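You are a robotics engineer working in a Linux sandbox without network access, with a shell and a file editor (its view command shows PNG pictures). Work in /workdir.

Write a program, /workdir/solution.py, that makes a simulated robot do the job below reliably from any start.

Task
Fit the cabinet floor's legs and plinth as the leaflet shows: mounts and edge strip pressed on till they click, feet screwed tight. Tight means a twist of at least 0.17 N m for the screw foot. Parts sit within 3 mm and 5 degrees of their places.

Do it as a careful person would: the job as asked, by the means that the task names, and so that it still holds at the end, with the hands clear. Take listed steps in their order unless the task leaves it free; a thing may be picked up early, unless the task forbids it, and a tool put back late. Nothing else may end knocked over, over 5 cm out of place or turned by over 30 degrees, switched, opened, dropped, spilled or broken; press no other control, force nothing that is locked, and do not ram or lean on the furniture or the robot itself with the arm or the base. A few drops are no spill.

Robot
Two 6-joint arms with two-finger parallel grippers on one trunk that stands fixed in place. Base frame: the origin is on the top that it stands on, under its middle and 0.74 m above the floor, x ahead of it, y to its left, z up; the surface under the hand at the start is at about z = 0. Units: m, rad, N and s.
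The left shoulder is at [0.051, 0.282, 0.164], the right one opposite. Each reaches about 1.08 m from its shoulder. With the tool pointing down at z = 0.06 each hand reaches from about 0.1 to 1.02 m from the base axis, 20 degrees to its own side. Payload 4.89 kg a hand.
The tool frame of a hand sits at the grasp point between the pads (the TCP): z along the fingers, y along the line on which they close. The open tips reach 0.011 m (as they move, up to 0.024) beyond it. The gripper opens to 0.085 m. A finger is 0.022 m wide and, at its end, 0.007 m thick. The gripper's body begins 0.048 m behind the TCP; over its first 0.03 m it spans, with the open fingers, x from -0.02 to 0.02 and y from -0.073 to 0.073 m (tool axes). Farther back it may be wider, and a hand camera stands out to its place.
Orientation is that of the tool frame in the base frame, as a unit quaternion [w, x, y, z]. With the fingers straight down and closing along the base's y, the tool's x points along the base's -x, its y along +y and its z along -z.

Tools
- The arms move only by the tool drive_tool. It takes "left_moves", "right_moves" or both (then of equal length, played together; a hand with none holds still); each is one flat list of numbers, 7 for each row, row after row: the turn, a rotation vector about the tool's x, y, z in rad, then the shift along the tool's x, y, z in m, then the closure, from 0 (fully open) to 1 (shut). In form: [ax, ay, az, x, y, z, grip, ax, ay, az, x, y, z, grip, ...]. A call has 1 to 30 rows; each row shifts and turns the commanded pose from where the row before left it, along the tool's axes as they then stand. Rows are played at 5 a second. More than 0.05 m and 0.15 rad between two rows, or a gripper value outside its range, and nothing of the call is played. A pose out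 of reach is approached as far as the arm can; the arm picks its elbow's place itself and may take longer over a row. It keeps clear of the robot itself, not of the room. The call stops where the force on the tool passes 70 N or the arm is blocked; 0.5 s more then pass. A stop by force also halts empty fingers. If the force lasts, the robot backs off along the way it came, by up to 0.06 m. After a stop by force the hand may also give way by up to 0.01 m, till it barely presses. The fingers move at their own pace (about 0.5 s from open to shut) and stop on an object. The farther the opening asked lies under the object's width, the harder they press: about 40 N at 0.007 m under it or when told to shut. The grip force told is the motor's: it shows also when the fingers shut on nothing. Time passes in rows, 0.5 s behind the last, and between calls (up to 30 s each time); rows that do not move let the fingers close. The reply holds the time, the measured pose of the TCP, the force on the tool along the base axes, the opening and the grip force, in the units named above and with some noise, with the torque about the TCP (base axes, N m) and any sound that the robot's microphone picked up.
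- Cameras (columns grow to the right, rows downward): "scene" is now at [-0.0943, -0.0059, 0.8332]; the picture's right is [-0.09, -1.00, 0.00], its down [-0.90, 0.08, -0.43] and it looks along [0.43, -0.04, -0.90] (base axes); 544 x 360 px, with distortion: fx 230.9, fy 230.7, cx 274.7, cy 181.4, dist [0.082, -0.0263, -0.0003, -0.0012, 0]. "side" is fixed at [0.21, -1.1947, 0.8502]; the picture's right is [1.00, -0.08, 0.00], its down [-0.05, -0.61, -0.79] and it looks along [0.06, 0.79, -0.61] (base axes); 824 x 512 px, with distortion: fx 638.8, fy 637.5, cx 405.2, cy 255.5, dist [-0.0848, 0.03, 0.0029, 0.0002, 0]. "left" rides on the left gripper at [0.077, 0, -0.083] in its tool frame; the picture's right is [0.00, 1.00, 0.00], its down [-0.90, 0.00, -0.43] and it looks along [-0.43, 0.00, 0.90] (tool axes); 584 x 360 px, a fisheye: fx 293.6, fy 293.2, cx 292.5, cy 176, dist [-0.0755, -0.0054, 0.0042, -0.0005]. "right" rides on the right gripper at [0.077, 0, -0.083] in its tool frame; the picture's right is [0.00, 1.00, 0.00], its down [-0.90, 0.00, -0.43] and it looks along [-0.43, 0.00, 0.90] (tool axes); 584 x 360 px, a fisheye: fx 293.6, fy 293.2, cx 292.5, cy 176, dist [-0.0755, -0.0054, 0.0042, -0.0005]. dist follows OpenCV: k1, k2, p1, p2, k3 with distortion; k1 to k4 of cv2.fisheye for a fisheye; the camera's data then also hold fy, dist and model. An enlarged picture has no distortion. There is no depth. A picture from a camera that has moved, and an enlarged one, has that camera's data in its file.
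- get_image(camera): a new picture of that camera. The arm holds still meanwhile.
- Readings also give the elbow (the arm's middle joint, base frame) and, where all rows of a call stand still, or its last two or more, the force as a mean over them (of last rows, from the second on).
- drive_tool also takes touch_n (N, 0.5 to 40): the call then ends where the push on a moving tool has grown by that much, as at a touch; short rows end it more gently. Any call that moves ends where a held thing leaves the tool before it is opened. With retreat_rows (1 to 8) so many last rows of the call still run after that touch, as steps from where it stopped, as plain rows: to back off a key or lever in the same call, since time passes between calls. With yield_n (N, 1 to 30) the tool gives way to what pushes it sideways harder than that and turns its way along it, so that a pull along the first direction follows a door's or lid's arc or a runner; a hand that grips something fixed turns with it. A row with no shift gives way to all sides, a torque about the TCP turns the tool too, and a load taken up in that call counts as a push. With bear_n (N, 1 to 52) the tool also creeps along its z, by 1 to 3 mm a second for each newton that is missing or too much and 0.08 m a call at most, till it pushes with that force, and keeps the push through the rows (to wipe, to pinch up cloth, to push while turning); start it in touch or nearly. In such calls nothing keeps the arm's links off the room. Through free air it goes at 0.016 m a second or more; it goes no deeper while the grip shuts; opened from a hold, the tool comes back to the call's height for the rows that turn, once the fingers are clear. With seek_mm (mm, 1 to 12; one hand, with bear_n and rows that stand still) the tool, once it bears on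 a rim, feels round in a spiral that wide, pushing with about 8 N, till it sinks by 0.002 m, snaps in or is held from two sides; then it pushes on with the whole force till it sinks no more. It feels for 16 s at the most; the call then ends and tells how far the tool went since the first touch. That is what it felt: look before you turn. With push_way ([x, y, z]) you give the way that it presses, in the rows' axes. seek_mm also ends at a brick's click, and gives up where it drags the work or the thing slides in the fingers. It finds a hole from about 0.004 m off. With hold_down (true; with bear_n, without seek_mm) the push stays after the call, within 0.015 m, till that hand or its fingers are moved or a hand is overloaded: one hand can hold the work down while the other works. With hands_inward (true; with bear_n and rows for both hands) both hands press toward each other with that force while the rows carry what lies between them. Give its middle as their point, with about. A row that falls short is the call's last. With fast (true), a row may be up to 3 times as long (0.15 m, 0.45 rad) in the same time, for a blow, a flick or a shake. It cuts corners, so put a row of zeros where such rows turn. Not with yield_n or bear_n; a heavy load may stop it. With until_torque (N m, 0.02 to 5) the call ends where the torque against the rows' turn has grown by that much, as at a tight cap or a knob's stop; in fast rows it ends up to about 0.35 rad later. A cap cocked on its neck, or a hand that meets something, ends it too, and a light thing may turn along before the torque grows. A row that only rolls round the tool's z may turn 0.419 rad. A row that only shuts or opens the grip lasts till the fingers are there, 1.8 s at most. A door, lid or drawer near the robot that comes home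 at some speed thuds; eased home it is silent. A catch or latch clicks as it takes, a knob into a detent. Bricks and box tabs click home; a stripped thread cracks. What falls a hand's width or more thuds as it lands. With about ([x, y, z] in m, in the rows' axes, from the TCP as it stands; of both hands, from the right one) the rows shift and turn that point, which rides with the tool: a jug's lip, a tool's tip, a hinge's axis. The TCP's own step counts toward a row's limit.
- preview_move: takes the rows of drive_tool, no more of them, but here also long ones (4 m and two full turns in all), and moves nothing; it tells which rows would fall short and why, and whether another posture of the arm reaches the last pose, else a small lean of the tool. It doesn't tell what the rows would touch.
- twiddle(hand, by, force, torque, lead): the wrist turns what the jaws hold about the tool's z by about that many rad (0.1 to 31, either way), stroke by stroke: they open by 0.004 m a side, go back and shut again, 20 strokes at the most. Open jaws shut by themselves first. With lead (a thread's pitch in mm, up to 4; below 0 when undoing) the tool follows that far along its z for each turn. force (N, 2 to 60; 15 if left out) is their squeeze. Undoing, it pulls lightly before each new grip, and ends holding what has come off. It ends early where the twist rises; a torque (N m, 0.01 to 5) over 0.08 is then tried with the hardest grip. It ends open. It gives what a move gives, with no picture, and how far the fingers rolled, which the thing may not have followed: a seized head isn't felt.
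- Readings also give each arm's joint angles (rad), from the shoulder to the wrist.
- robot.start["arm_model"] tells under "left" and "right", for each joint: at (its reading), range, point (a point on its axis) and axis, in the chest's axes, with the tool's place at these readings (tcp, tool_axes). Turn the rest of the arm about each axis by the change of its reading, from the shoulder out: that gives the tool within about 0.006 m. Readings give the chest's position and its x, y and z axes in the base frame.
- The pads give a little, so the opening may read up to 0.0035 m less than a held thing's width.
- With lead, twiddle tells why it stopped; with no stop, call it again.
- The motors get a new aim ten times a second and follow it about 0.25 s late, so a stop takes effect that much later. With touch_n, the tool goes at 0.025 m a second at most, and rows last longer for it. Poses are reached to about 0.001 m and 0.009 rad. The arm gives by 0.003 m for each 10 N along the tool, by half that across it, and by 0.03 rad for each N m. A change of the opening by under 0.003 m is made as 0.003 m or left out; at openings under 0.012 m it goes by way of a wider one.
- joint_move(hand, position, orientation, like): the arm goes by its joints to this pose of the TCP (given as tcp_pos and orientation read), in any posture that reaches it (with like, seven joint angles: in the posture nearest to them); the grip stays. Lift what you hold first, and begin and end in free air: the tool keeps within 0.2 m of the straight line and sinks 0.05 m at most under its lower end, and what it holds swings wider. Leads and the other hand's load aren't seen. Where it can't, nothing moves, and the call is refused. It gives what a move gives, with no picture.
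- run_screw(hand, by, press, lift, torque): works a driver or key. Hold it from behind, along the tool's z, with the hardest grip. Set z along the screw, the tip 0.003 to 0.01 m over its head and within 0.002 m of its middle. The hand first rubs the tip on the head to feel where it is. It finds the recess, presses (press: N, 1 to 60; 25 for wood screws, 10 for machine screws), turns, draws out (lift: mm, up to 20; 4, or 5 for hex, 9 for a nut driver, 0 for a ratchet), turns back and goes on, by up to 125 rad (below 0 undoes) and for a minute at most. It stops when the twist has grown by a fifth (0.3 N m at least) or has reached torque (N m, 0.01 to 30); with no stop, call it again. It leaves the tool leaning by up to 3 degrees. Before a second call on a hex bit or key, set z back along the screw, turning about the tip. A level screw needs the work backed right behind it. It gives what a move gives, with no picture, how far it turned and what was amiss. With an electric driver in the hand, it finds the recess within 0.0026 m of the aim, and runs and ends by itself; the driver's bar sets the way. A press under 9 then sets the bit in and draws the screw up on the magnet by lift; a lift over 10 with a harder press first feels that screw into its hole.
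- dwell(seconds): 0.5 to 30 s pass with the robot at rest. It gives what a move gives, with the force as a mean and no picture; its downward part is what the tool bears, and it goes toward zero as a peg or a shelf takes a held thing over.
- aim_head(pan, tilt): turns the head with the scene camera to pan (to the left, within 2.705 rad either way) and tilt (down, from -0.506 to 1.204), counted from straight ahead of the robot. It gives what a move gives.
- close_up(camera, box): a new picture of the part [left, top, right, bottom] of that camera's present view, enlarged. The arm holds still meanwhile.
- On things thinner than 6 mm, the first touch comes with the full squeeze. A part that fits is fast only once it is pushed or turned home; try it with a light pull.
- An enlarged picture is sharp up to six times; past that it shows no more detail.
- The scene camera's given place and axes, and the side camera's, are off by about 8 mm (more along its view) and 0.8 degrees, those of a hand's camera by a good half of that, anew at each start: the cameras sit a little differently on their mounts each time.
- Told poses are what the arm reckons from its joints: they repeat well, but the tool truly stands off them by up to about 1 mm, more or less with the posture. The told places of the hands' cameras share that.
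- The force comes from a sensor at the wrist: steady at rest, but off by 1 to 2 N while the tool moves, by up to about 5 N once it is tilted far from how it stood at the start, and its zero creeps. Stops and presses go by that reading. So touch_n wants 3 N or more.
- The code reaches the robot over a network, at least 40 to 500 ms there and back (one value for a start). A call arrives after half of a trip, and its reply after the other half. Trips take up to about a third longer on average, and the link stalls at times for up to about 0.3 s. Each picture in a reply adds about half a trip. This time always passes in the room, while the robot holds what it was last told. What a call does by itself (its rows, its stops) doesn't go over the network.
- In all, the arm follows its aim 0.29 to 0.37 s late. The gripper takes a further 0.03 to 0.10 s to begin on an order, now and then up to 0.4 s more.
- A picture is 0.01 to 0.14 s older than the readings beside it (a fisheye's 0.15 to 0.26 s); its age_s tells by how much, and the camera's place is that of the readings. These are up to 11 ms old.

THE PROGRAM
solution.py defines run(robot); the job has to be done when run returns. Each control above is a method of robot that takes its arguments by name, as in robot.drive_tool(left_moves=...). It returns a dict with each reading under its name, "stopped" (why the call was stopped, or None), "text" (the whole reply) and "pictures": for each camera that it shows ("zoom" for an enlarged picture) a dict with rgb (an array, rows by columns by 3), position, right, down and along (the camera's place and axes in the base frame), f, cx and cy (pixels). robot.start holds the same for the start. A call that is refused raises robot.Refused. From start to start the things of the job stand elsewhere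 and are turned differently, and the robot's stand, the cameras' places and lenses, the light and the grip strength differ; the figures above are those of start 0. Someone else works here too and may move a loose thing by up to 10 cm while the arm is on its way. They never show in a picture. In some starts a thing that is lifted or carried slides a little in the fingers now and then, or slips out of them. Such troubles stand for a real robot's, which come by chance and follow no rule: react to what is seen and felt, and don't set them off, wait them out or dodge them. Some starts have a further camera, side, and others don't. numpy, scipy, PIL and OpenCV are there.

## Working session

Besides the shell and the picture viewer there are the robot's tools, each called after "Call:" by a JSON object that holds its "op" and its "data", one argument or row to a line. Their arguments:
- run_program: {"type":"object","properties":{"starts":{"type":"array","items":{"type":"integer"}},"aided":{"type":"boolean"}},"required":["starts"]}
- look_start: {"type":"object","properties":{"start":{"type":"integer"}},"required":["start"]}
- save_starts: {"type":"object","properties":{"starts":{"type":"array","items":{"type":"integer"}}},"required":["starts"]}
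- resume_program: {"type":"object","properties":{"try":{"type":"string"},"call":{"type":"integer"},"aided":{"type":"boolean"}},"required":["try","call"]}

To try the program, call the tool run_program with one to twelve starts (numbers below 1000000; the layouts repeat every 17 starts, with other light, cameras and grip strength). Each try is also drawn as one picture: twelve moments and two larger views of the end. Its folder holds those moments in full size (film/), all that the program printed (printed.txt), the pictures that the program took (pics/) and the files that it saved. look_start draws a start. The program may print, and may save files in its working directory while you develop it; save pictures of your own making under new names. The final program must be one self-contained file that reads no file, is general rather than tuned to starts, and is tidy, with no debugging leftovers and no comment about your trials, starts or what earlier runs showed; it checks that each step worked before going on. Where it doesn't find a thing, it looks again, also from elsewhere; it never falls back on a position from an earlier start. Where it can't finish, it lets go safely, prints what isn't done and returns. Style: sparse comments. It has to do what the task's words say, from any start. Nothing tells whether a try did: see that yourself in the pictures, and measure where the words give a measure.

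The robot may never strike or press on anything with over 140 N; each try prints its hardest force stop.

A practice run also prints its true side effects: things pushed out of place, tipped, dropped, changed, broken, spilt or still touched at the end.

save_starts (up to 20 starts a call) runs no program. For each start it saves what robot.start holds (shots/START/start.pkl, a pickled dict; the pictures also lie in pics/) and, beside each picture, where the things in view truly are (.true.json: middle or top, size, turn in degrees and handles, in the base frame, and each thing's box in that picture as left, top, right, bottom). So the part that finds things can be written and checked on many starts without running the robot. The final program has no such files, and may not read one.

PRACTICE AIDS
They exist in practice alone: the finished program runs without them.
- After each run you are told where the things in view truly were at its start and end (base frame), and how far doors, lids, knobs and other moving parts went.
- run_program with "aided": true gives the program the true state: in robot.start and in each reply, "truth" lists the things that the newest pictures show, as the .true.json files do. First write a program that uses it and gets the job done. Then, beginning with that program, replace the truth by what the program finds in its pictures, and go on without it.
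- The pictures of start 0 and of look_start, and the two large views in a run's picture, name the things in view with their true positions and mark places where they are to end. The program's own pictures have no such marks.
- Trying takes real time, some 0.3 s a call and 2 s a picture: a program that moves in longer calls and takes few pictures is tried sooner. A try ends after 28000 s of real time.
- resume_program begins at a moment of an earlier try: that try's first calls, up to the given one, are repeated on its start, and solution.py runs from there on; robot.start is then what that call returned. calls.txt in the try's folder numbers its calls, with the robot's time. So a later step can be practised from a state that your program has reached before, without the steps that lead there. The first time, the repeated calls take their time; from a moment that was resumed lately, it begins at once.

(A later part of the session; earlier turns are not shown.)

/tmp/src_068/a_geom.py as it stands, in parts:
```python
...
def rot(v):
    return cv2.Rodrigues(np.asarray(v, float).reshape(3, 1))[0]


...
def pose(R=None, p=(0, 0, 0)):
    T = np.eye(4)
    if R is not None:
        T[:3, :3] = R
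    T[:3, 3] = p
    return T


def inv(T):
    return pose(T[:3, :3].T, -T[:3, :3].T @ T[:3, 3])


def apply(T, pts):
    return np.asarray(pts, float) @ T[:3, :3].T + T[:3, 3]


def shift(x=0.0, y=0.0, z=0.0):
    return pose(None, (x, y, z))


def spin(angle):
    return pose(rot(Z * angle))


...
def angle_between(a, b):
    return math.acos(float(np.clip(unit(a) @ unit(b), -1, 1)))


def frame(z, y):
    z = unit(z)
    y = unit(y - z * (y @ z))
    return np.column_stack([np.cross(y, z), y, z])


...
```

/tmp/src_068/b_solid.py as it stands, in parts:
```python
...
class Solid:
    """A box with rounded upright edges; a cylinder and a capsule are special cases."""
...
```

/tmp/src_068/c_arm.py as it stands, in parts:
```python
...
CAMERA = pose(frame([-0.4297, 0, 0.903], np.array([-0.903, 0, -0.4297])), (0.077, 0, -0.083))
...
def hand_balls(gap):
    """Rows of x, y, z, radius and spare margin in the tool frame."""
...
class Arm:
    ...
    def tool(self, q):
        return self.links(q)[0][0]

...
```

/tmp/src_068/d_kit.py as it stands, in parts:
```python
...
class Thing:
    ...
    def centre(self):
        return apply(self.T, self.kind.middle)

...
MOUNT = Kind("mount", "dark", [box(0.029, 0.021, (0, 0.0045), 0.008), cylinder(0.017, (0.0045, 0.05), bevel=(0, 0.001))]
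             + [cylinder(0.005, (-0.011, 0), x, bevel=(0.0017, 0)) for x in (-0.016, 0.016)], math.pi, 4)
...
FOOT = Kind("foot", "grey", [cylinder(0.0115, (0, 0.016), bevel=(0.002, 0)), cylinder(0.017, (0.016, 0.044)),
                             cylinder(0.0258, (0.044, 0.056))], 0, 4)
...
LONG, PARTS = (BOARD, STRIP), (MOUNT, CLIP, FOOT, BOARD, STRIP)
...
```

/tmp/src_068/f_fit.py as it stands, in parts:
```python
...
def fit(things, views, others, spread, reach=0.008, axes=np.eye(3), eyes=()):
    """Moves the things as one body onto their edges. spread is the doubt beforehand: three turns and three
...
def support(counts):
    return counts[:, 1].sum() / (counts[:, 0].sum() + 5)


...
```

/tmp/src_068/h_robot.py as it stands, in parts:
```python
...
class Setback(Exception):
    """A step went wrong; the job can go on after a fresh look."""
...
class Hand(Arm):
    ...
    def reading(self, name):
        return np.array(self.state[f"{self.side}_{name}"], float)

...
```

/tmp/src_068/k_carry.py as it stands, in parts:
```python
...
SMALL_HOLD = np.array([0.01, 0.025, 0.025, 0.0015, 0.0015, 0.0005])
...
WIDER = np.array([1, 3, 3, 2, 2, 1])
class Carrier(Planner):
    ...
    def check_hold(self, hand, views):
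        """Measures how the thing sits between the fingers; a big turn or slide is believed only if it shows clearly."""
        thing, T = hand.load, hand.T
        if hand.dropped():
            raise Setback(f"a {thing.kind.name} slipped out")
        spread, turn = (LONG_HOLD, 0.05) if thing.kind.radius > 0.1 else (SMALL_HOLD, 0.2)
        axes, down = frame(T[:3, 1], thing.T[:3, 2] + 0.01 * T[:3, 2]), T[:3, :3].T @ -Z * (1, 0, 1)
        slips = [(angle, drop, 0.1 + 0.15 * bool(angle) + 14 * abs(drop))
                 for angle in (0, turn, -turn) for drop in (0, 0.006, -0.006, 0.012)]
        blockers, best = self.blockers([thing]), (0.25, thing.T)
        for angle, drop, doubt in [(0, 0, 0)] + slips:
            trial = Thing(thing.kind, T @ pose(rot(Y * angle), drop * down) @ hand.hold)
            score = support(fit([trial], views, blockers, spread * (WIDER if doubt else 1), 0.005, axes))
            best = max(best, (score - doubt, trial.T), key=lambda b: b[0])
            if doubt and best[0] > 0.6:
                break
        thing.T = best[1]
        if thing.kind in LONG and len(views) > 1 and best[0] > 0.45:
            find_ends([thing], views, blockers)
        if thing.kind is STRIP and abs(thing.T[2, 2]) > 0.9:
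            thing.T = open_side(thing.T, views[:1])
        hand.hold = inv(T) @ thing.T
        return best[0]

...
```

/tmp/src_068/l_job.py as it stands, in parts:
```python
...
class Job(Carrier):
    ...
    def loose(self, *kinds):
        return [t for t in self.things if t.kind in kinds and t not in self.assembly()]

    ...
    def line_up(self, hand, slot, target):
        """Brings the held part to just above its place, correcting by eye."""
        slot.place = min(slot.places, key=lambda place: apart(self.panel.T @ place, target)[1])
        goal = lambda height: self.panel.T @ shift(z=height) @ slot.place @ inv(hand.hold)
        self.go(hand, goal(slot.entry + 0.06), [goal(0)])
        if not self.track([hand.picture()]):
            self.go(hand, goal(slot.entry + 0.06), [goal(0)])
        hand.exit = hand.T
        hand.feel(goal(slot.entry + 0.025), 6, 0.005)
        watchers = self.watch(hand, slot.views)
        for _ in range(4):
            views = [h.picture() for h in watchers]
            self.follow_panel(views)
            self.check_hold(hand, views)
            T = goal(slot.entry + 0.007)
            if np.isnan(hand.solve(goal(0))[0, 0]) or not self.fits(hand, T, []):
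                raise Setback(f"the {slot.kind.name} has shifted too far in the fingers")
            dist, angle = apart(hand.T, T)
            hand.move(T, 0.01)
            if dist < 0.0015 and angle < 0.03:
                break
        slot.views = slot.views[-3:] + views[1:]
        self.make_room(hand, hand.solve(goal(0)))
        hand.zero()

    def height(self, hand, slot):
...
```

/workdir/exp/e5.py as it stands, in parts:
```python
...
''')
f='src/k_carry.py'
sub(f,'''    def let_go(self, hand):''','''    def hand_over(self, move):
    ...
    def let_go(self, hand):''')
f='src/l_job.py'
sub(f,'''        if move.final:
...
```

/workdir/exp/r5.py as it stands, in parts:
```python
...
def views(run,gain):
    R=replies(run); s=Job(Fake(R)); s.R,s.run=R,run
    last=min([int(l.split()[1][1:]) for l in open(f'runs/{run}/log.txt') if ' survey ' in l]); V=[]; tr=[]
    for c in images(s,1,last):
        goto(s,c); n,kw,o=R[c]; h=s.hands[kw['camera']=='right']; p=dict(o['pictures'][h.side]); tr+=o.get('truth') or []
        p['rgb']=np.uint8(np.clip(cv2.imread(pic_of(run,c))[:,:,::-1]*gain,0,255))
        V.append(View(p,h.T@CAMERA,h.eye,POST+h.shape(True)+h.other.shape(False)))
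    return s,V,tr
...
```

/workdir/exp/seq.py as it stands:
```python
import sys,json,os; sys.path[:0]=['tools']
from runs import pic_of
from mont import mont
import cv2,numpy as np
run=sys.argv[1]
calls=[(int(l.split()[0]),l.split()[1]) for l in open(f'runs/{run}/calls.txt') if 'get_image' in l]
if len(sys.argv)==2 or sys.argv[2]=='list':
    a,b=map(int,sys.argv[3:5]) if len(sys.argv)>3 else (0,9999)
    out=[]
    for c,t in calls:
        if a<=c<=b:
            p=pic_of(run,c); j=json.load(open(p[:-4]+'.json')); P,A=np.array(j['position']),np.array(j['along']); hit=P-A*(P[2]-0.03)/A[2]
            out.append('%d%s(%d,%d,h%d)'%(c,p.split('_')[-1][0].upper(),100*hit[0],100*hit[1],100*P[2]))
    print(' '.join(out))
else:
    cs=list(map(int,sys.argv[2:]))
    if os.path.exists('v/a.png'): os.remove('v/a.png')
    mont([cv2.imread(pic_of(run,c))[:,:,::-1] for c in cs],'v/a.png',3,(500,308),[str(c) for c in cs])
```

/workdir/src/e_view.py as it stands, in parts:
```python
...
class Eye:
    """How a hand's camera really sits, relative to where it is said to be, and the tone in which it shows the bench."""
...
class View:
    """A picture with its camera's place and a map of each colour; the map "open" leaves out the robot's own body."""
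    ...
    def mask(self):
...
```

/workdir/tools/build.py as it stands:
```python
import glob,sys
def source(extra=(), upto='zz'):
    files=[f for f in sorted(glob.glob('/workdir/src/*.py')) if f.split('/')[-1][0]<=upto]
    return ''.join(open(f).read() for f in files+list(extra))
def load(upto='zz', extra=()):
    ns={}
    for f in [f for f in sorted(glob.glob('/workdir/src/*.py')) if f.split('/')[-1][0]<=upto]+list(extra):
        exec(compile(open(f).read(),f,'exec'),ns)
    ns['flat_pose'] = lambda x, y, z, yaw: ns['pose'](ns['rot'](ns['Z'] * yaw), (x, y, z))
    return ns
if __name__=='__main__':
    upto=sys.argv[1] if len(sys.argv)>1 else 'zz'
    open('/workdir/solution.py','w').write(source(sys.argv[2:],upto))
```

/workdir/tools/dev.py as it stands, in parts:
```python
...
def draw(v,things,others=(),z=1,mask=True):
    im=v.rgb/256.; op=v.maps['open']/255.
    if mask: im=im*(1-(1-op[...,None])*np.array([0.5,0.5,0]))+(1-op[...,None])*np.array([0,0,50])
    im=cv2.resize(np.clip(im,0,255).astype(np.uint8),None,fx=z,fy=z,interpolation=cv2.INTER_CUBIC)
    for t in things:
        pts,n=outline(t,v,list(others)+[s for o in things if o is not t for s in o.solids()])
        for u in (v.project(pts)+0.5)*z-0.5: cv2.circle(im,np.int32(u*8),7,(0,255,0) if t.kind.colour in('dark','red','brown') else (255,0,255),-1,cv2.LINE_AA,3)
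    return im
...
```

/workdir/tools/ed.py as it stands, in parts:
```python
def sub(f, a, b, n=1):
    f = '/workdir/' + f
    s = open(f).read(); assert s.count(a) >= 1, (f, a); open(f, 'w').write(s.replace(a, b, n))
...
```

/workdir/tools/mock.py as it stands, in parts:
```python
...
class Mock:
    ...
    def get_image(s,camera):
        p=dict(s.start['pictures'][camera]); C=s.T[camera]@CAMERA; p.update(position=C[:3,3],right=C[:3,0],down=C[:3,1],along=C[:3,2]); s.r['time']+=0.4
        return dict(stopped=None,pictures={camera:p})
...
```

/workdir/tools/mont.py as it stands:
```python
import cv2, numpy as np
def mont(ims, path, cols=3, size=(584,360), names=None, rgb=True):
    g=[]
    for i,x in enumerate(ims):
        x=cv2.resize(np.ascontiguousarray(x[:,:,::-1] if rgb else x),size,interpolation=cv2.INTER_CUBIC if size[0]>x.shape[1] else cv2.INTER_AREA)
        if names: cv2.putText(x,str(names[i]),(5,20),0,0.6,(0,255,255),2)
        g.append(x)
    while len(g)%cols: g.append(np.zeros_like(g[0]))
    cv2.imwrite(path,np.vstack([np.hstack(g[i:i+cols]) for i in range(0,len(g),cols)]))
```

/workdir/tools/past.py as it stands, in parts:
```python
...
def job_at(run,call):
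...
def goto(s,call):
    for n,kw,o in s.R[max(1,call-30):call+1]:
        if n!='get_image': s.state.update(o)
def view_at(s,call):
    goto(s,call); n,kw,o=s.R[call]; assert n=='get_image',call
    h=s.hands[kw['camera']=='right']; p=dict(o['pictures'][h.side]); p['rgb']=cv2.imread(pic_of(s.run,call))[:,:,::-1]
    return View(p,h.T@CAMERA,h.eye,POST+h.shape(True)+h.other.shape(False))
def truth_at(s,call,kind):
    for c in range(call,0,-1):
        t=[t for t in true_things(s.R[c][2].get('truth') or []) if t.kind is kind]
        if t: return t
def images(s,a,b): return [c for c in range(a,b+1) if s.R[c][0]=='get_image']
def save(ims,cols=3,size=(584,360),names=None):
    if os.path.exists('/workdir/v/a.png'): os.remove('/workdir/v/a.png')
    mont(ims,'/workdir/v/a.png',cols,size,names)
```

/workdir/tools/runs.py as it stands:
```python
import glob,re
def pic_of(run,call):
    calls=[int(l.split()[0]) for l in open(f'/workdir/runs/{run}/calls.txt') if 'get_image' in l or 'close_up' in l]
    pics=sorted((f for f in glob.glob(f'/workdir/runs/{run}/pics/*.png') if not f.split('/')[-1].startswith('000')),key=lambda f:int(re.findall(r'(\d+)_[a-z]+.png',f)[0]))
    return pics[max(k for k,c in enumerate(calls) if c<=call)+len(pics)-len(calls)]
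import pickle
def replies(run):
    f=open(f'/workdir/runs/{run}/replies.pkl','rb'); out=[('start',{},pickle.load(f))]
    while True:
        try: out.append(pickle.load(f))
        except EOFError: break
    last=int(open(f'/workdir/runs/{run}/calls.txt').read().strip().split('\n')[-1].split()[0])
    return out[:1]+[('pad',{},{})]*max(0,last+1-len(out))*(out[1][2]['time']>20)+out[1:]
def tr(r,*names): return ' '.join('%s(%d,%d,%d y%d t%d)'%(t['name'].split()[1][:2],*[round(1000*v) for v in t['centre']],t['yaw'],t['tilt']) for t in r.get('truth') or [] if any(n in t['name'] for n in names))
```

View /workdir/v/a.png

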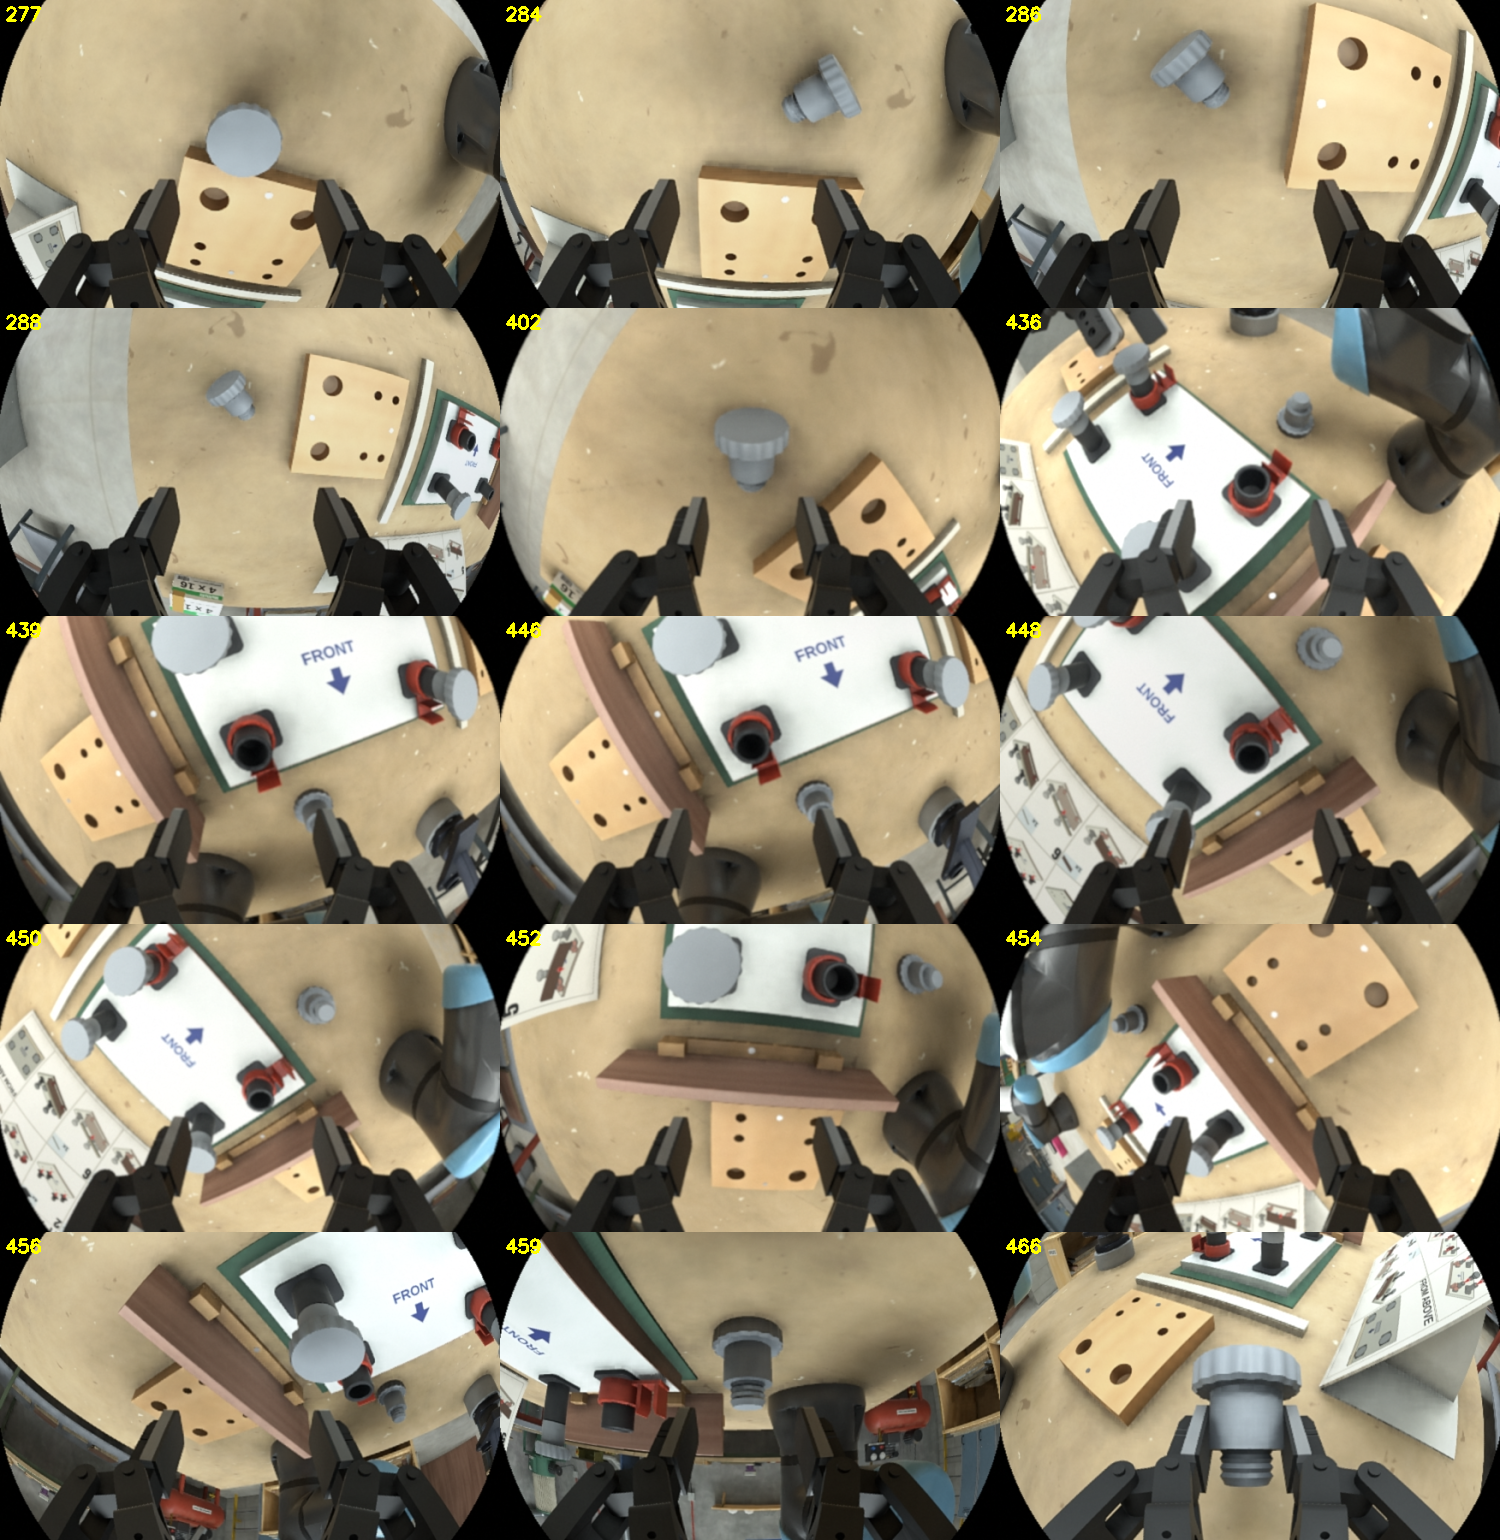

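```bash
cd /workdir && python exp/seq.py 068_start216 415 421 424 425 427 428 430 431 436; cat > exp/probe.py <<'E'
import numpy as np
def run(robot):
    s = robot.start
    print({k: s[k] for k in s if any(w in k for w in ('time', 'stopped', 'heard', 'tcp_pos', 'orientation', 'finger_gap', '_force')) and 'mean' not in k})
    seen = set()
    for cam in ('scene', 'left', 'right'):
        r = robot.get_image(camera=cam)
        seen |= {(t['name'][:9], *t['centre'], t['yaw'], t['tilt']) for t in r.get('truth') or [] if 'foot' in t['name'] or 'mount' in t['name']}
    print(sorted(seen))
E
cp exp/probe.py solution.py
```

```text
(no output)
```

View /workdir/v/a.png

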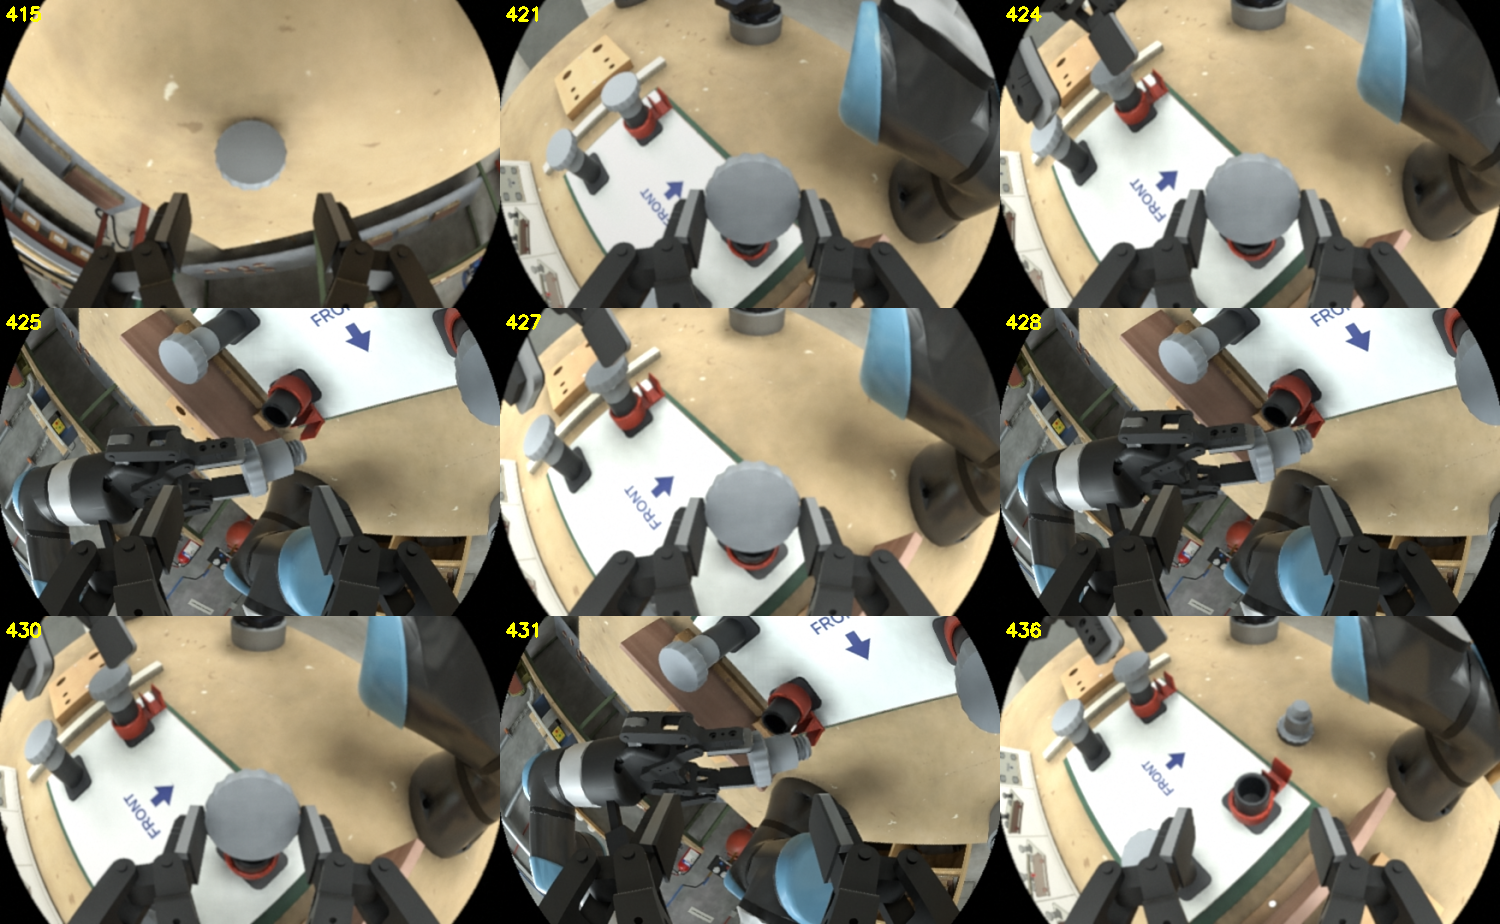

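Call:
{"op": "resume_program", "data": {
  "try": "068_start216",
  "call": 279,
  "aided": true
}}

```text
start 216: the program ran to its end; ended at 565 s after 3 calls; force stops 0; side effects: none; picture: runs/076_start216/film.png
truly, at the start (base frame, m): cabinet floor panel middle [0.33, 0.15, 0.012], turned -90.0 degrees; plinth clip middle [0.511, 0.425, 0.015], turned -34.0 degrees; plinth clip middle [0.047, -0.116, 0.015], turned 84.0 degrees; plinth board middle [0.34, 0.36, 0.047], turned 0.0 degrees; leg mount middle [0.255, 0.44, 0.044], turned -90.0 degrees; screw foot middle [0.146, 0.522, 0.028], turned -165.0 degrees; leg mount middle [0.469, -0.246, 0.02], turned -100.0 degrees; screw foot middle [0.34, -0.299, 0.028], turned 30.0 degrees; leg mount middle [0.147, 0.176, 0.02], turned -23.0 degrees; screw foot middle [0.406, 0.524, 0.028], turned -165.0 degrees; leg mount middle [0.437, -0.183, 0.02], turned -37.0 degrees; screw foot middle [0.345, -0.225, 0.036], turned -90.0 degrees; plinth edge strip middle [0.327, -0.058, 0.008], turned 0.0 degrees; leaflet middle [0.622, 0.08, 0.133], turned -92.0 degrees
truly, at the end (base frame, m): cabinet floor panel middle [0.329, 0.15, 0.012], turned -90.0 degrees; plinth clip middle [0.264, 0.045, 0.041], turned -90.0 degrees; plinth clip middle [0.264, 0.255, 0.041], turned -91.0 degrees; plinth board middle [0.34, 0.36, 0.047], turned 0.0 degrees; leg mount middle [0.381, 0.045, 0.041], turned 89.0 degrees; screw foot middle [0.146, 0.522, 0.028], turned -165.0 degrees; leg mount middle [0.277, 0.045, 0.041], turned -90.0 degrees; screw foot middle [0.289, -0.342, 0.02], turned 10.0 degrees; leg mount middle [0.382, 0.255, 0.041], turned -90.0 degrees; screw foot middle [0.406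, 0.524, 0.028], turned -165.0 degrees; leg mount middle [0.278, 0.255, 0.041], turned -90.0 degrees; screw foot middle [0.381, 0.045, 0.083], turned -58.0 degrees; plinth edge strip middle [0.327, -0.058, 0.008], turned 0.0 degrees; taped screw carton middle [0.71, -0.4, 0.03], turned -98.0 degrees
{'stopped': None, 'time': 564.4, 'left_tcp_pos': [0.226, 0.285, 0.4425], 'left_orientation': [-0.001, 0.718, 0.696, 0.001], 'left_force': [0.4, -0.7, 0.0], 'left_finger_gap': 0.0536, 'left_grip_force': 0.0, 'right_tcp_pos': [0.3389, -0.2976, 0.0557], 'right_orientation': [0.002, 0.831, -0.557, -0.001], 'right_force': [0.5, -0.3, 0.3], 'right_finger_gap': 0.0659, 'right_grip_force': 0.0}
[('leg mount', 0.277, 0.045, 0.041, -90.0, 0), ('leg mount', 0.278, 0.255, 0.041, -90.0, 0), ('leg mount', 0.381, 0.045, 0.041, 89.0, 0), ('leg mount', 0.382, 0.255, 0.041, -90.0, 0), ('screw foo', 0.146, 0.522, 0.028, -165.0, 0), ('screw foo', 0.289, -0.342, 0.02, 10.0, 72), ('screw foo', 0.381, 0.045, 0.083, -58.0, 0), ('screw foo', 0.406, 0.524, 0.028, -165.0, 0)]
```

Call:
{"op": "resume_program", "data": {
  "try": "068_start216",
  "call": 431,
  "aided": true
}}

```text
start 216: the program ran to its end; ended at 857 s after 3 calls; force stops 0; side effects: none; picture: runs/077_start216/film.png
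truly, at the start (base frame, m): cabinet floor panel middle [0.33, 0.15, 0.012], turned -90.0 degrees; plinth clip middle [0.511, 0.425, 0.015], turned -34.0 degrees; plinth clip middle [0.047, -0.116, 0.015], turned 84.0 degrees; plinth board middle [0.34, 0.36, 0.047], turned 0.0 degrees; leg mount middle [0.255, 0.44, 0.044], turned -90.0 degrees; screw foot middle [0.146, 0.522, 0.028], turned -165.0 degrees; leg mount middle [0.469, -0.246, 0.02], turned -100.0 degrees; screw foot middle [0.34, -0.299, 0.028], turned 30.0 degrees; leg mount middle [0.147, 0.176, 0.02], turned -23.0 degrees; screw foot middle [0.406, 0.524, 0.028], turned -165.0 degrees; leg mount middle [0.437, -0.183, 0.02], turned -37.0 degrees; screw foot middle [0.345, -0.225, 0.036], turned -90.0 degrees; plinth edge strip middle [0.327, -0.058, 0.008], turned 0.0 degrees; leaflet middle [0.622, 0.08, 0.133], turned -92.0 degrees
truly, at the end (base frame, m): cabinet floor panel middle [0.329, 0.15, 0.012], turned -90.0 degrees; plinth clip middle [0.263, 0.046, 0.041], turned -91.0 degrees; plinth clip middle [0.264, 0.256, 0.041], turned -91.0 degrees; plinth board middle [0.34, 0.36, 0.047], turned 0.0 degrees; leg mount middle [0.38, 0.045, 0.041], turned 89.0 degrees; screw foot middle [0.382, 0.255, 0.083], turned -87.0 degrees; leg mount middle [0.276, 0.046, 0.041], turned -91.0 degrees; screw foot middle [0.558, 0.502, 0.028], turned -111.0 degrees; leg mount middle [0.382, 0.255, 0.041], turned -91.0 degrees; screw foot middle [0.276, 0.046, 0.083], turned 122.0 degrees; leg mount middle [0.278, 0.256, 0.041], turned -90.0 degrees; screw foot middle [0.38, 0.045, 0.083], turned -58.0 degrees; plinth edge strip middle [0.327, -0.058, 0.008], turned 0.0 degrees; leaflet middle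 [0.622, 0.08, 0.133], turned -92.0 degrees
{'stopped': None, 'time': 856.9, 'left_tcp_pos': [0.2868, 0.2619, 0.1302], 'left_orientation': [-0.426, -0.339, 0.821, -0.174], 'left_force': [3.3, 1.2, -0.4], 'left_finger_gap': 0.0446, 'left_grip_force': 0.2, 'right_tcp_pos': [0.2968, 0.1506, 0.203], 'right_orientation': [-0.365, 0.864, -0.321, -0.136], 'right_force': [0.1, -1.3, 1.9], 'right_finger_gap': 0.0619, 'right_grip_force': 0.0}
[('leg mount', 0.276, 0.046, 0.041, -91.0, 0), ('leg mount', 0.278, 0.256, 0.041, -90.0, 0), ('leg mount', 0.38, 0.045, 0.041, 89.0, 0), ('leg mount', 0.382, 0.255, 0.041, -91.0, 0), ('screw foo', 0.276, 0.046, 0.083, 122.0, 0), ('screw foo', 0.38, 0.045, 0.083, -58.0, 0), ('screw foo', 0.382, 0.255, 0.083, -87.0, 0), ('screw foo', 0.558, 0.502, 0.028, -111.0, 180)]
```

```bash
cd /workdir && python tools/build.py && cat > exp/u2.py <<'E'
import sys,json; sys.path[:0]=['/workdir/tools']
from past import *
np.set_printoptions(precision=3,suppress=True,linewidth=170)
run='068_start216'; eyes={'left':Eye(),'right':Eye()}
def V(c):
    f=pic_of(run,c); j=json.load(open(f[:-4]+'.json')); side=f.split('_')[-1][:-4]; j['rgb']=cv2.imread(f)[:,:,::-1]
    T=pose(np.column_stack([j['right'],j['down'],j['along']]),j['position']); return View(j,T,eyes[side],[])
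for c in 4,6,8,10,12,14,16,18: V(c+1)
ims=[]
for a,b in (424,425),(427,428),(430,431):
    va,vb=V(a),V(b); tool=va.told@inv(CAMERA); print(a,'tcp',tool[:3,3],'z',tool[:3,2],'y',tool[:3,1],'other cam',vb.T[:3,3])
    mount=Thing(MOUNT,shift(0.278,0.256,0.021)@spin(math.pi/2)); foot=Thing(FOOT,shift(0.278,0.256,0.021+0.034+0.016+(0.025 if a==424 else 0.007)))
    ims+=[draw(v,[mount,foot],mask=False) for v in (va,vb)]
save(ims[0::2]+ims[1::2],3)
E
OMP_NUM_THREADS=1 python exp/u2.py
```

```text
424 tcp [0.283 0.261 0.151] z [-0.548 -0.542 -0.637] y [-0.704  0.71   0.001] other cam [0.355 0.056 0.224]
427 tcp [0.284 0.262 0.135] z [-0.563 -0.551 -0.616] y [-0.697  0.717 -0.005] other cam [0.355 0.056 0.224]
430 tcp [0.287 0.265 0.131] z [-0.583 -0.577 -0.572] y [-0.703  0.711 -0.001] other cam [0.355 0.056 0.224]
```

View /workdir/v/a.png

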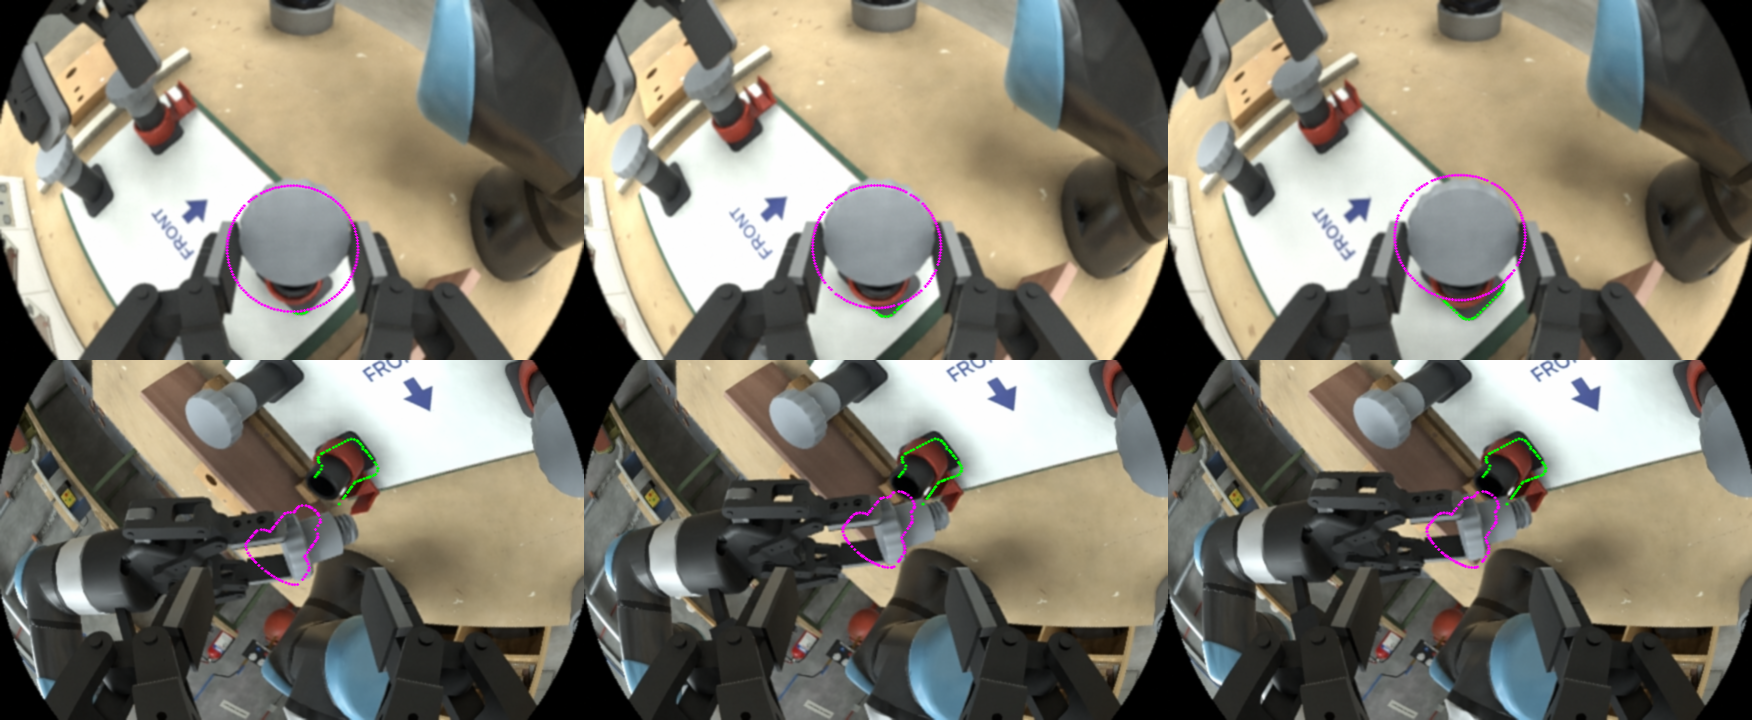

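```bash
cd /workdir; cat > exp/u3.py <<'E'
import glob,re,numpy as np,collections
S=collections.defaultdict(list)
for f in sorted(glob.glob('runs/05[0-9]*/log.txt')+glob.glob('runs/062*/log.txt')+glob.glob('runs/04[169]*/log.txt')):
    kind=None; mode=None; L=open(f).read().split('\n')
    for i,l in enumerate(L):
        w=l.split()
        if len(w)<4: continue
        if w[2]=='next_move' and len(w)>4: kind=w[4]
        if w[2]=='watch': mode='none' if w[3]=='none' else 'two'
        if w[2] in('take',): mode='own'
        if w[2]=='check_hold' and w[3]!='SETBACK':
            nxt=next((x.split()[2:4] for x in L[i+1:] if len(x.split())>3 and x.split()[2] in('click_in','slide_on','drop_in','cap','inspect','seat','recover')),None)
            S[kind,mode].append((float(w[3]),f.split('/')[1],w[1],' '.join(w[4:])[:70],nxt))
for k,v in sorted(S.items(),key=str):
    s=np.array([x[0] for x in v]); print(k,len(s),np.round(np.quantile(s,(0,0.01,0.05,0.25,0.5)),2))
    for x in sorted(v)[:5]:
        if x[0]<0.42: print('     ',*x)
E
python exp/u3.py
```

```text
('board', 'own') 1 [0.74 0.74 0.74 0.74 0.74]
('board', 'two') 210 [0.69 0.74 0.79 0.85 0.89]
('clip', 'own') 14 [0.78 0.78 0.79 0.81 0.86]
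('clip', 'two') 451 [0.61 0.64 0.66 0.74 0.81]
('foot', 'none') 2 [0.72 0.72 0.72 0.72 0.72]
('foot', 'own') 49 [0.28 0.36 0.73 0.82 0.85]
      0.28 057_start128 #432 err (-2.4,-2.9,-0.6) yaw 0.0 tilt 70.4/72 hold (13.6,-8.2,17.8) ['inspect', 'err']
('foot', 'two') 815 [0.25 0.56 0.72 0.78 0.81]
      0.25 050_start94 #403 err (12.7,-6.8,1.7) yaw 0.0 tilt 0.1/29 hold (-0.5,3.4,58.2) ['drop_in', 'True']
      0.25 050_start94 #406 err (13.4,-6.1,2.3) yaw 0.0 tilt 0.3/30 hold (-0.5,3.4,58.2) ['drop_in', 'True']
('mount', 'own') 302 [0.25 0.69 0.74 0.81 0.83]
      0.25 050_start91 #62 err (8.1,-15.7,13.3) yaw 4.2 tilt 32.1/10 hold (-0.1,12.2,48.9) ['inspect', 'err']
('mount', 'two') 850 [0.39 0.64 0.8  0.88 0.92]
      0.39 058_start103 #149 err (-0.0,0.7,0.2) yaw -0.1 tilt 3.2/4 hold (0.2,0.7,30.4) ['click_in', 'True']
('strip', 'own') 11 [0.88 0.88 0.88 0.91 0.92]
('strip', 'two') 309 [0.3  0.41 0.65 0.81 0.88]
      0.3 049_start82 #485 err (-0.9,0.3,1.2) yaw 3.3 tilt 6.5/12 hold (6.0,0.2,30.1) ['cap', 'True']
      0.36 058_start133 #489 err (-0.8,0.9,-0.4) yaw 4.2 tilt 6.3/12 hold (5.2,-0.4,31.0) ['cap', 'True']
      0.38 056_start116 #481 err (-1.3,1.7,1.3) yaw 0.3 tilt 5.8/12 hold (1.2,-0.3,26.6) ['cap', 'True']
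      0.41 046_start69 #644 err (3.9,-0.0,9.7) yaw -0.2 tilt 5.9/9 hold (-134.9,-0.6,28.2) ['cap', 'True']
(None, 'own') 2 [0.89 0.89 0.89 0.9  0.9 ]
```

```bash
cd /workdir && cat >> exp/u2.py <<'E'
va,vb=V(424),V(425); T=va.told@inv(CAMERA); gap=0.051
for v in va,vb: v.robot=[Solid(T@shift(*b[:3]),(0,0,0),grow=b[3]) for b in hand_balls(gap) if b[0]<0.04]; v.mask()
hold=inv(T)@shift(0.278,0.256,0.096); print('hold',hold[:3,3],hold[:3,2],apply(hold,(0,0,0.05)))
axes=frame(T[:3,1],Z+0.01*T[:3,2]); down=T[:3,:3].T@-Z*(1,0,1); res=[]
for angle in (0,0.2,-0.2,0.5,-0.5,0.8,-0.8):
    for name,d in [('0',0*Z)]+[('d%d'%(1000*k),k*down) for k in (0.006,0.012,0.018)]+[('z%d'%(1000*k),k*Z) for k in (0.006,0.012,0.018)]:
        t=Thing(FOOT,T@pose(rot(Y*angle),d)@hold); sc=support(fit([t],[va,vb],[],SMALL_HOLD*WIDER,0.005,axes)); h=inv(T)@t.T
        res.append((sc,angle,name,h,t))
for sc,angle,name,h,t in sorted(res,key=lambda r:-r[0])[:14]: print('%.2f'%sc,angle,name,'head',apply(h,(0,0,0.05)),'axis',h[:3,2],'tilt %.0f'%np.degrees(angle_between(t.T[:3,2],Z)))
t=max(res,key=lambda r:r[0])[4]; save([draw(v,[t]) for v in (va,vb)],2)
E
OMP_NUM_THREADS=1 python exp/u2.py | tail -15
```

```text
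hold [-0.038 -0.     0.041] [ 0.771  0.001 -0.637] [ 0.    -0.     0.009]
0.67 0.5 z18 head [-0.005  0.001  0.027] axis [ 0.297  0.012 -0.955] tilt 33
0.62 0.2 z18 head [-0.005  0.     0.028] axis [ 0.448  0.008 -0.894] tilt 24
0.57 0 z18 head [-0.006  0.     0.029] axis [ 0.738  0.002 -0.675] tilt 3
0.52 -0.2 z18 head [-0.005  0.     0.028] axis [ 0.858  0.008 -0.514] tilt 9
0.51 0.5 d18 head [-0.008  0.001  0.021] axis [ 0.344  0.049 -0.938] tilt 30
0.47 0.8 d18 head [-0.006 -0.     0.02 ] axis [ 0.18   0.012 -0.984] tilt 40
0.45 0.2 d18 head [-0.008  0.001  0.021] axis [ 0.691  0.019 -0.723] tilt 7
0.44 -0.2 d6 head [-0.001  0.001  0.012] axis [ 0.889  0.018 -0.457] tilt 12
0.44 -0.2 0 head [0.    0.    0.008] axis [ 0.888  0.022 -0.459] tilt 12
0.44 0 d12 head [-0.006  0.     0.018] axis [ 0.822  0.002 -0.568] tilt 5
0.44 0.5 d12 head [-0.     0.     0.016] axis [ 0.478 -0.005 -0.878] tilt 22
0.43 0.5 z12 head [-0.002 -0.     0.023] axis [ 0.311  0.001 -0.95 ] tilt 32
0.43 0.2 d12 head [-0.004  0.     0.015] axis [ 0.653  0.007 -0.757] tilt 10
0.42 -0.5 z12 head [-0.002  0.001  0.017] axis [ 0.947  0.041 -0.317] tilt 21
```

View /workdir/v/a.png

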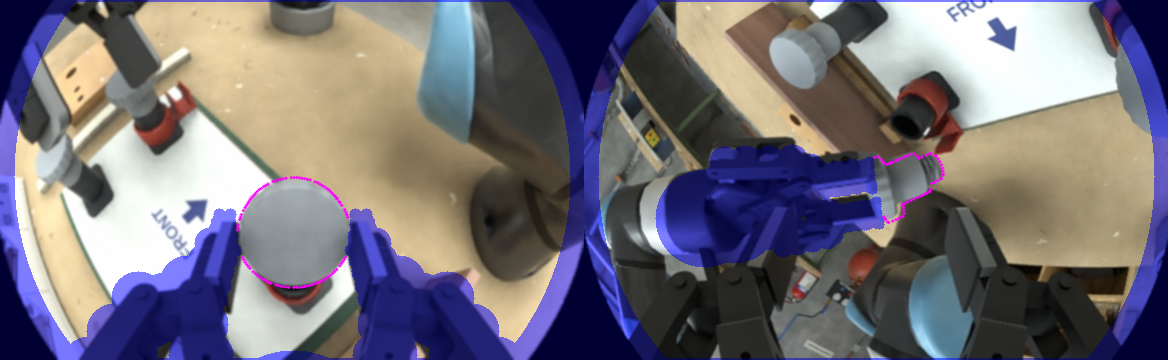

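```bash
cd /workdir && python - <<'E'
import glob,numpy as np
out=[]
for f in sorted(glob.glob('runs/05[0-9]*/log.txt')+glob.glob('runs/06[23]*/log.txt')+glob.glob('runs/04[169]*/log.txt')):
    kind=None; last=None
    for l in open(f):
        w=l.split()
        if len(w)<4: continue
        if w[2]=='next_move' and len(w)>4: kind=w[4]
        if w[2]=='check_hold' and w[3]!='SETBACK': last=(float(w[3]),w[1],' '.join(w[4:])[:60])
        if w[2] in('click_in','slide_on','drop_in') and kind in('mount','clip','foot') and last: out.append((*last,kind,f.split('/')[1],w[3])); last=None
print(len(out))
for o in sorted(out)[:12]: print(*o)
E
python - <<'E'
import sys; sys.path.insert(0,'/workdir/tools')
from ed import sub
sub('src/k_carry.py', """        slips = [(angle, drop, 0.1 + 0.15 * bool(angle) + 14 * abs(drop))
                 for angle in (0, turn, -turn) for drop in (0, 0.006, -0.006, 0.012)]
        blockers, best = self.blockers([thing]), (0.25, thing.T)
        for angle, drop, doubt in [(0, 0, 0)] + slips:
            trial = Thing(thing.kind, T @ pose(rot(Y * angle), drop * down) @ hand.hold)
""", """        slips = [(angle, drop * down, 0.1 + 0.15 * bool(angle) + 14 * abs(drop))
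                 for angle in (0, turn, -turn) for drop in (0, 0.006, -0.006, 0.012)]
        if thing.kind not in LONG and len(views) > 1:
            slips += [(angle, out * Z, 0.18) for angle in (0.5, -0.5) for out in (0, 0.008, 0.017)]
        blockers, best = self.blockers([thing]), (0.25, thing.T)
        for angle, slide, doubt in [(0, 0 * Z, 0)] + slips:
            trial = Thing(thing.kind, T @ pose(rot(Y * angle), slide) @ hand.hold)
""")
sub('src/l_job.py', """            self.check_hold(hand, views)
            T = goal(slot.entry + 0.007)""", """            score = self.check_hold(hand, views)
            T = goal(slot.entry + 0.007)""")
sub('src/l_job.py', """        slot.views = slot.views[-3:] + views[1:]
""", """        slot.views = slot.views[-3:] + views[1:]
        if score < 0.5 and slot.kind not in LONG:
            raise Setback(f"it is not clear how the {slot.kind.name} sits in the fingers")
""")
E
cd /workdir; cat > exp/u4.py <<'E'
import sys,json; sys.path[:0]=['/workdir/tools']
from past import *
np.set_printoptions(precision=3,suppress=True,linewidth=170)
run='050_start94'; s=job_at(run,402); R=s.R
I=images(s,396,406); print(I,[R[c][1] for c in I])
goto(s,403); h=next(h for h in s.hands if 0.045<h.gap<0.055 and h.reading('grip_force')>10); h.opening=0.0436
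foot=s.loose(FOOT)[0]; h.load=foot; T=h.T
slot=min(s.feet,key=lambda k:np.linalg.norm((s.panel.T@k.place-T)[:2,3])); foot.T=s.panel.T@shift(z=0.041)@slot.place; h.hold=inv(T)@foot.T; print('hold',inv(h.hold)[:3,3])
for pair in (402,403),(402,403),(405,406):
    V=[view_at(s,c) for c in pair]; foot.T=h.T@h.hold
    sc=s.check_hold(h,V); tr=min(truth_at(s,pair[1],FOOT),key=lambda t:np.linalg.norm(t.centre()-foot.centre()))
    print(pair,'%.2f'%sc,foot.centre()-tr.centre(),np.degrees(angle_between(foot.T[:3,2],Z)),np.degrees(angle_between(tr.T[:3,2],Z)))
E
OMP_NUM_THREADS=1 python exp/u4.py; cat >> exp/u2.py <<'E'
class H: pass
h=H(); h.T,h.hold,h.load,h.dropped=T,hold,Thing(FOOT,T@hold),lambda:False; s=H(); s.blockers=lambda b:[]
for _ in range(3): print('check_hold %.2f'%Carrier.check_hold(s,h,[va,vb]),apply(h.hold,(0,0,0.05)),'tilt %.0f'%np.degrees(angle_between(h.load.T[:3,2],Z)))
E
OMP_NUM_THREADS=1 python exp/u2.py | tail -3
```

```text
1071
0.25 #230 err (5.5,-0.4,24.7) yaw -1.1 tilt 0.6/27 hold (-0.2,0.4,26.3 clip 063_start179 False
0.25 #406 err (13.4,-6.1,2.3) yaw 0.0 tilt 0.3/30 hold (-0.5,3.4,58.2) foot 050_start94 True
0.48 #152 err (0.0,0.3,0.3) yaw -0.4 tilt 0.3/1 hold (0.2,0.3,30.9) mount 058_start103 True
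0.5 #1196 err (-1.0,-0.7,0.2) yaw 0.0 tilt 0.7/2 hold (-0.1,0.2,60.0) foot 046_start75 True
0.53 #262 err (-0.1,0.2,0.5) yaw 0.0 tilt 1.0/0 hold (-0.4,1.6,57.3) foot 057_start123 True
0.57 #639 err (-0.4,-0.2,1.2) yaw 0.0 tilt 0.7/4 hold (0.5,6.2,55.0) foot 041_start55 True
0.58 #144 err (-0.2,-0.0,0.2) yaw -0.4 tilt 0.3/0 hold (0.0,3.4,31.1) mount 056_start103 True
0.61 #77 err (-2.0,-0.5,-0.6) yaw 0.3 tilt 1.1/1 hold (0.8,-2.8,29.1) mount 049_start77 True
0.65 #201 err (-0.5,-0.3,0.1) yaw -0.0 tilt 1.0/1 hold (-0.7,0.1,27.2) clip 050_start88 True
0.65 #207 err (0.5,0.7,-1.4) yaw 0.1 tilt 0.4/2 hold (0.2,-1.5,26.6) clip 056_start116 True
0.65 #208 err (1.0,0.5,-1.2) yaw 0.5 tilt 0.3/0 hold (0.2,-0.7,26.3) clip 051_start104 True
0.65 #213 err (0.1,-0.1,-0.5) yaw 0.4 tilt 0.3/1 hold (0.1,1.5,23.9) clip 058_start133 True
[399, 402, 403, 405, 406] [{'camera': 'right'}, {'camera': 'right'}, {'camera': 'left'}, {'camera': 'right'}, {'camera': 'left'}]
hold [0.    0.006 0.059]
(402, 403) 0.57 [-0.002 -0.001 -0.001] 28.61787713639274 28.999999999999996
(402, 403) 0.84 [-0.001 -0.001 -0.001] 28.718684155093605 28.999999999999996
(405, 406) 0.85 [-0.001  0.    -0.   ] 29.529168145175383 29.999999999999993
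check_hold 0.49 [-0.005  0.     0.027] tilt 33
check_hold 0.70 [-0.005  0.001  0.027] tilt 34
check_hold 0.70 [-0.005  0.001  0.027] tilt 34
```

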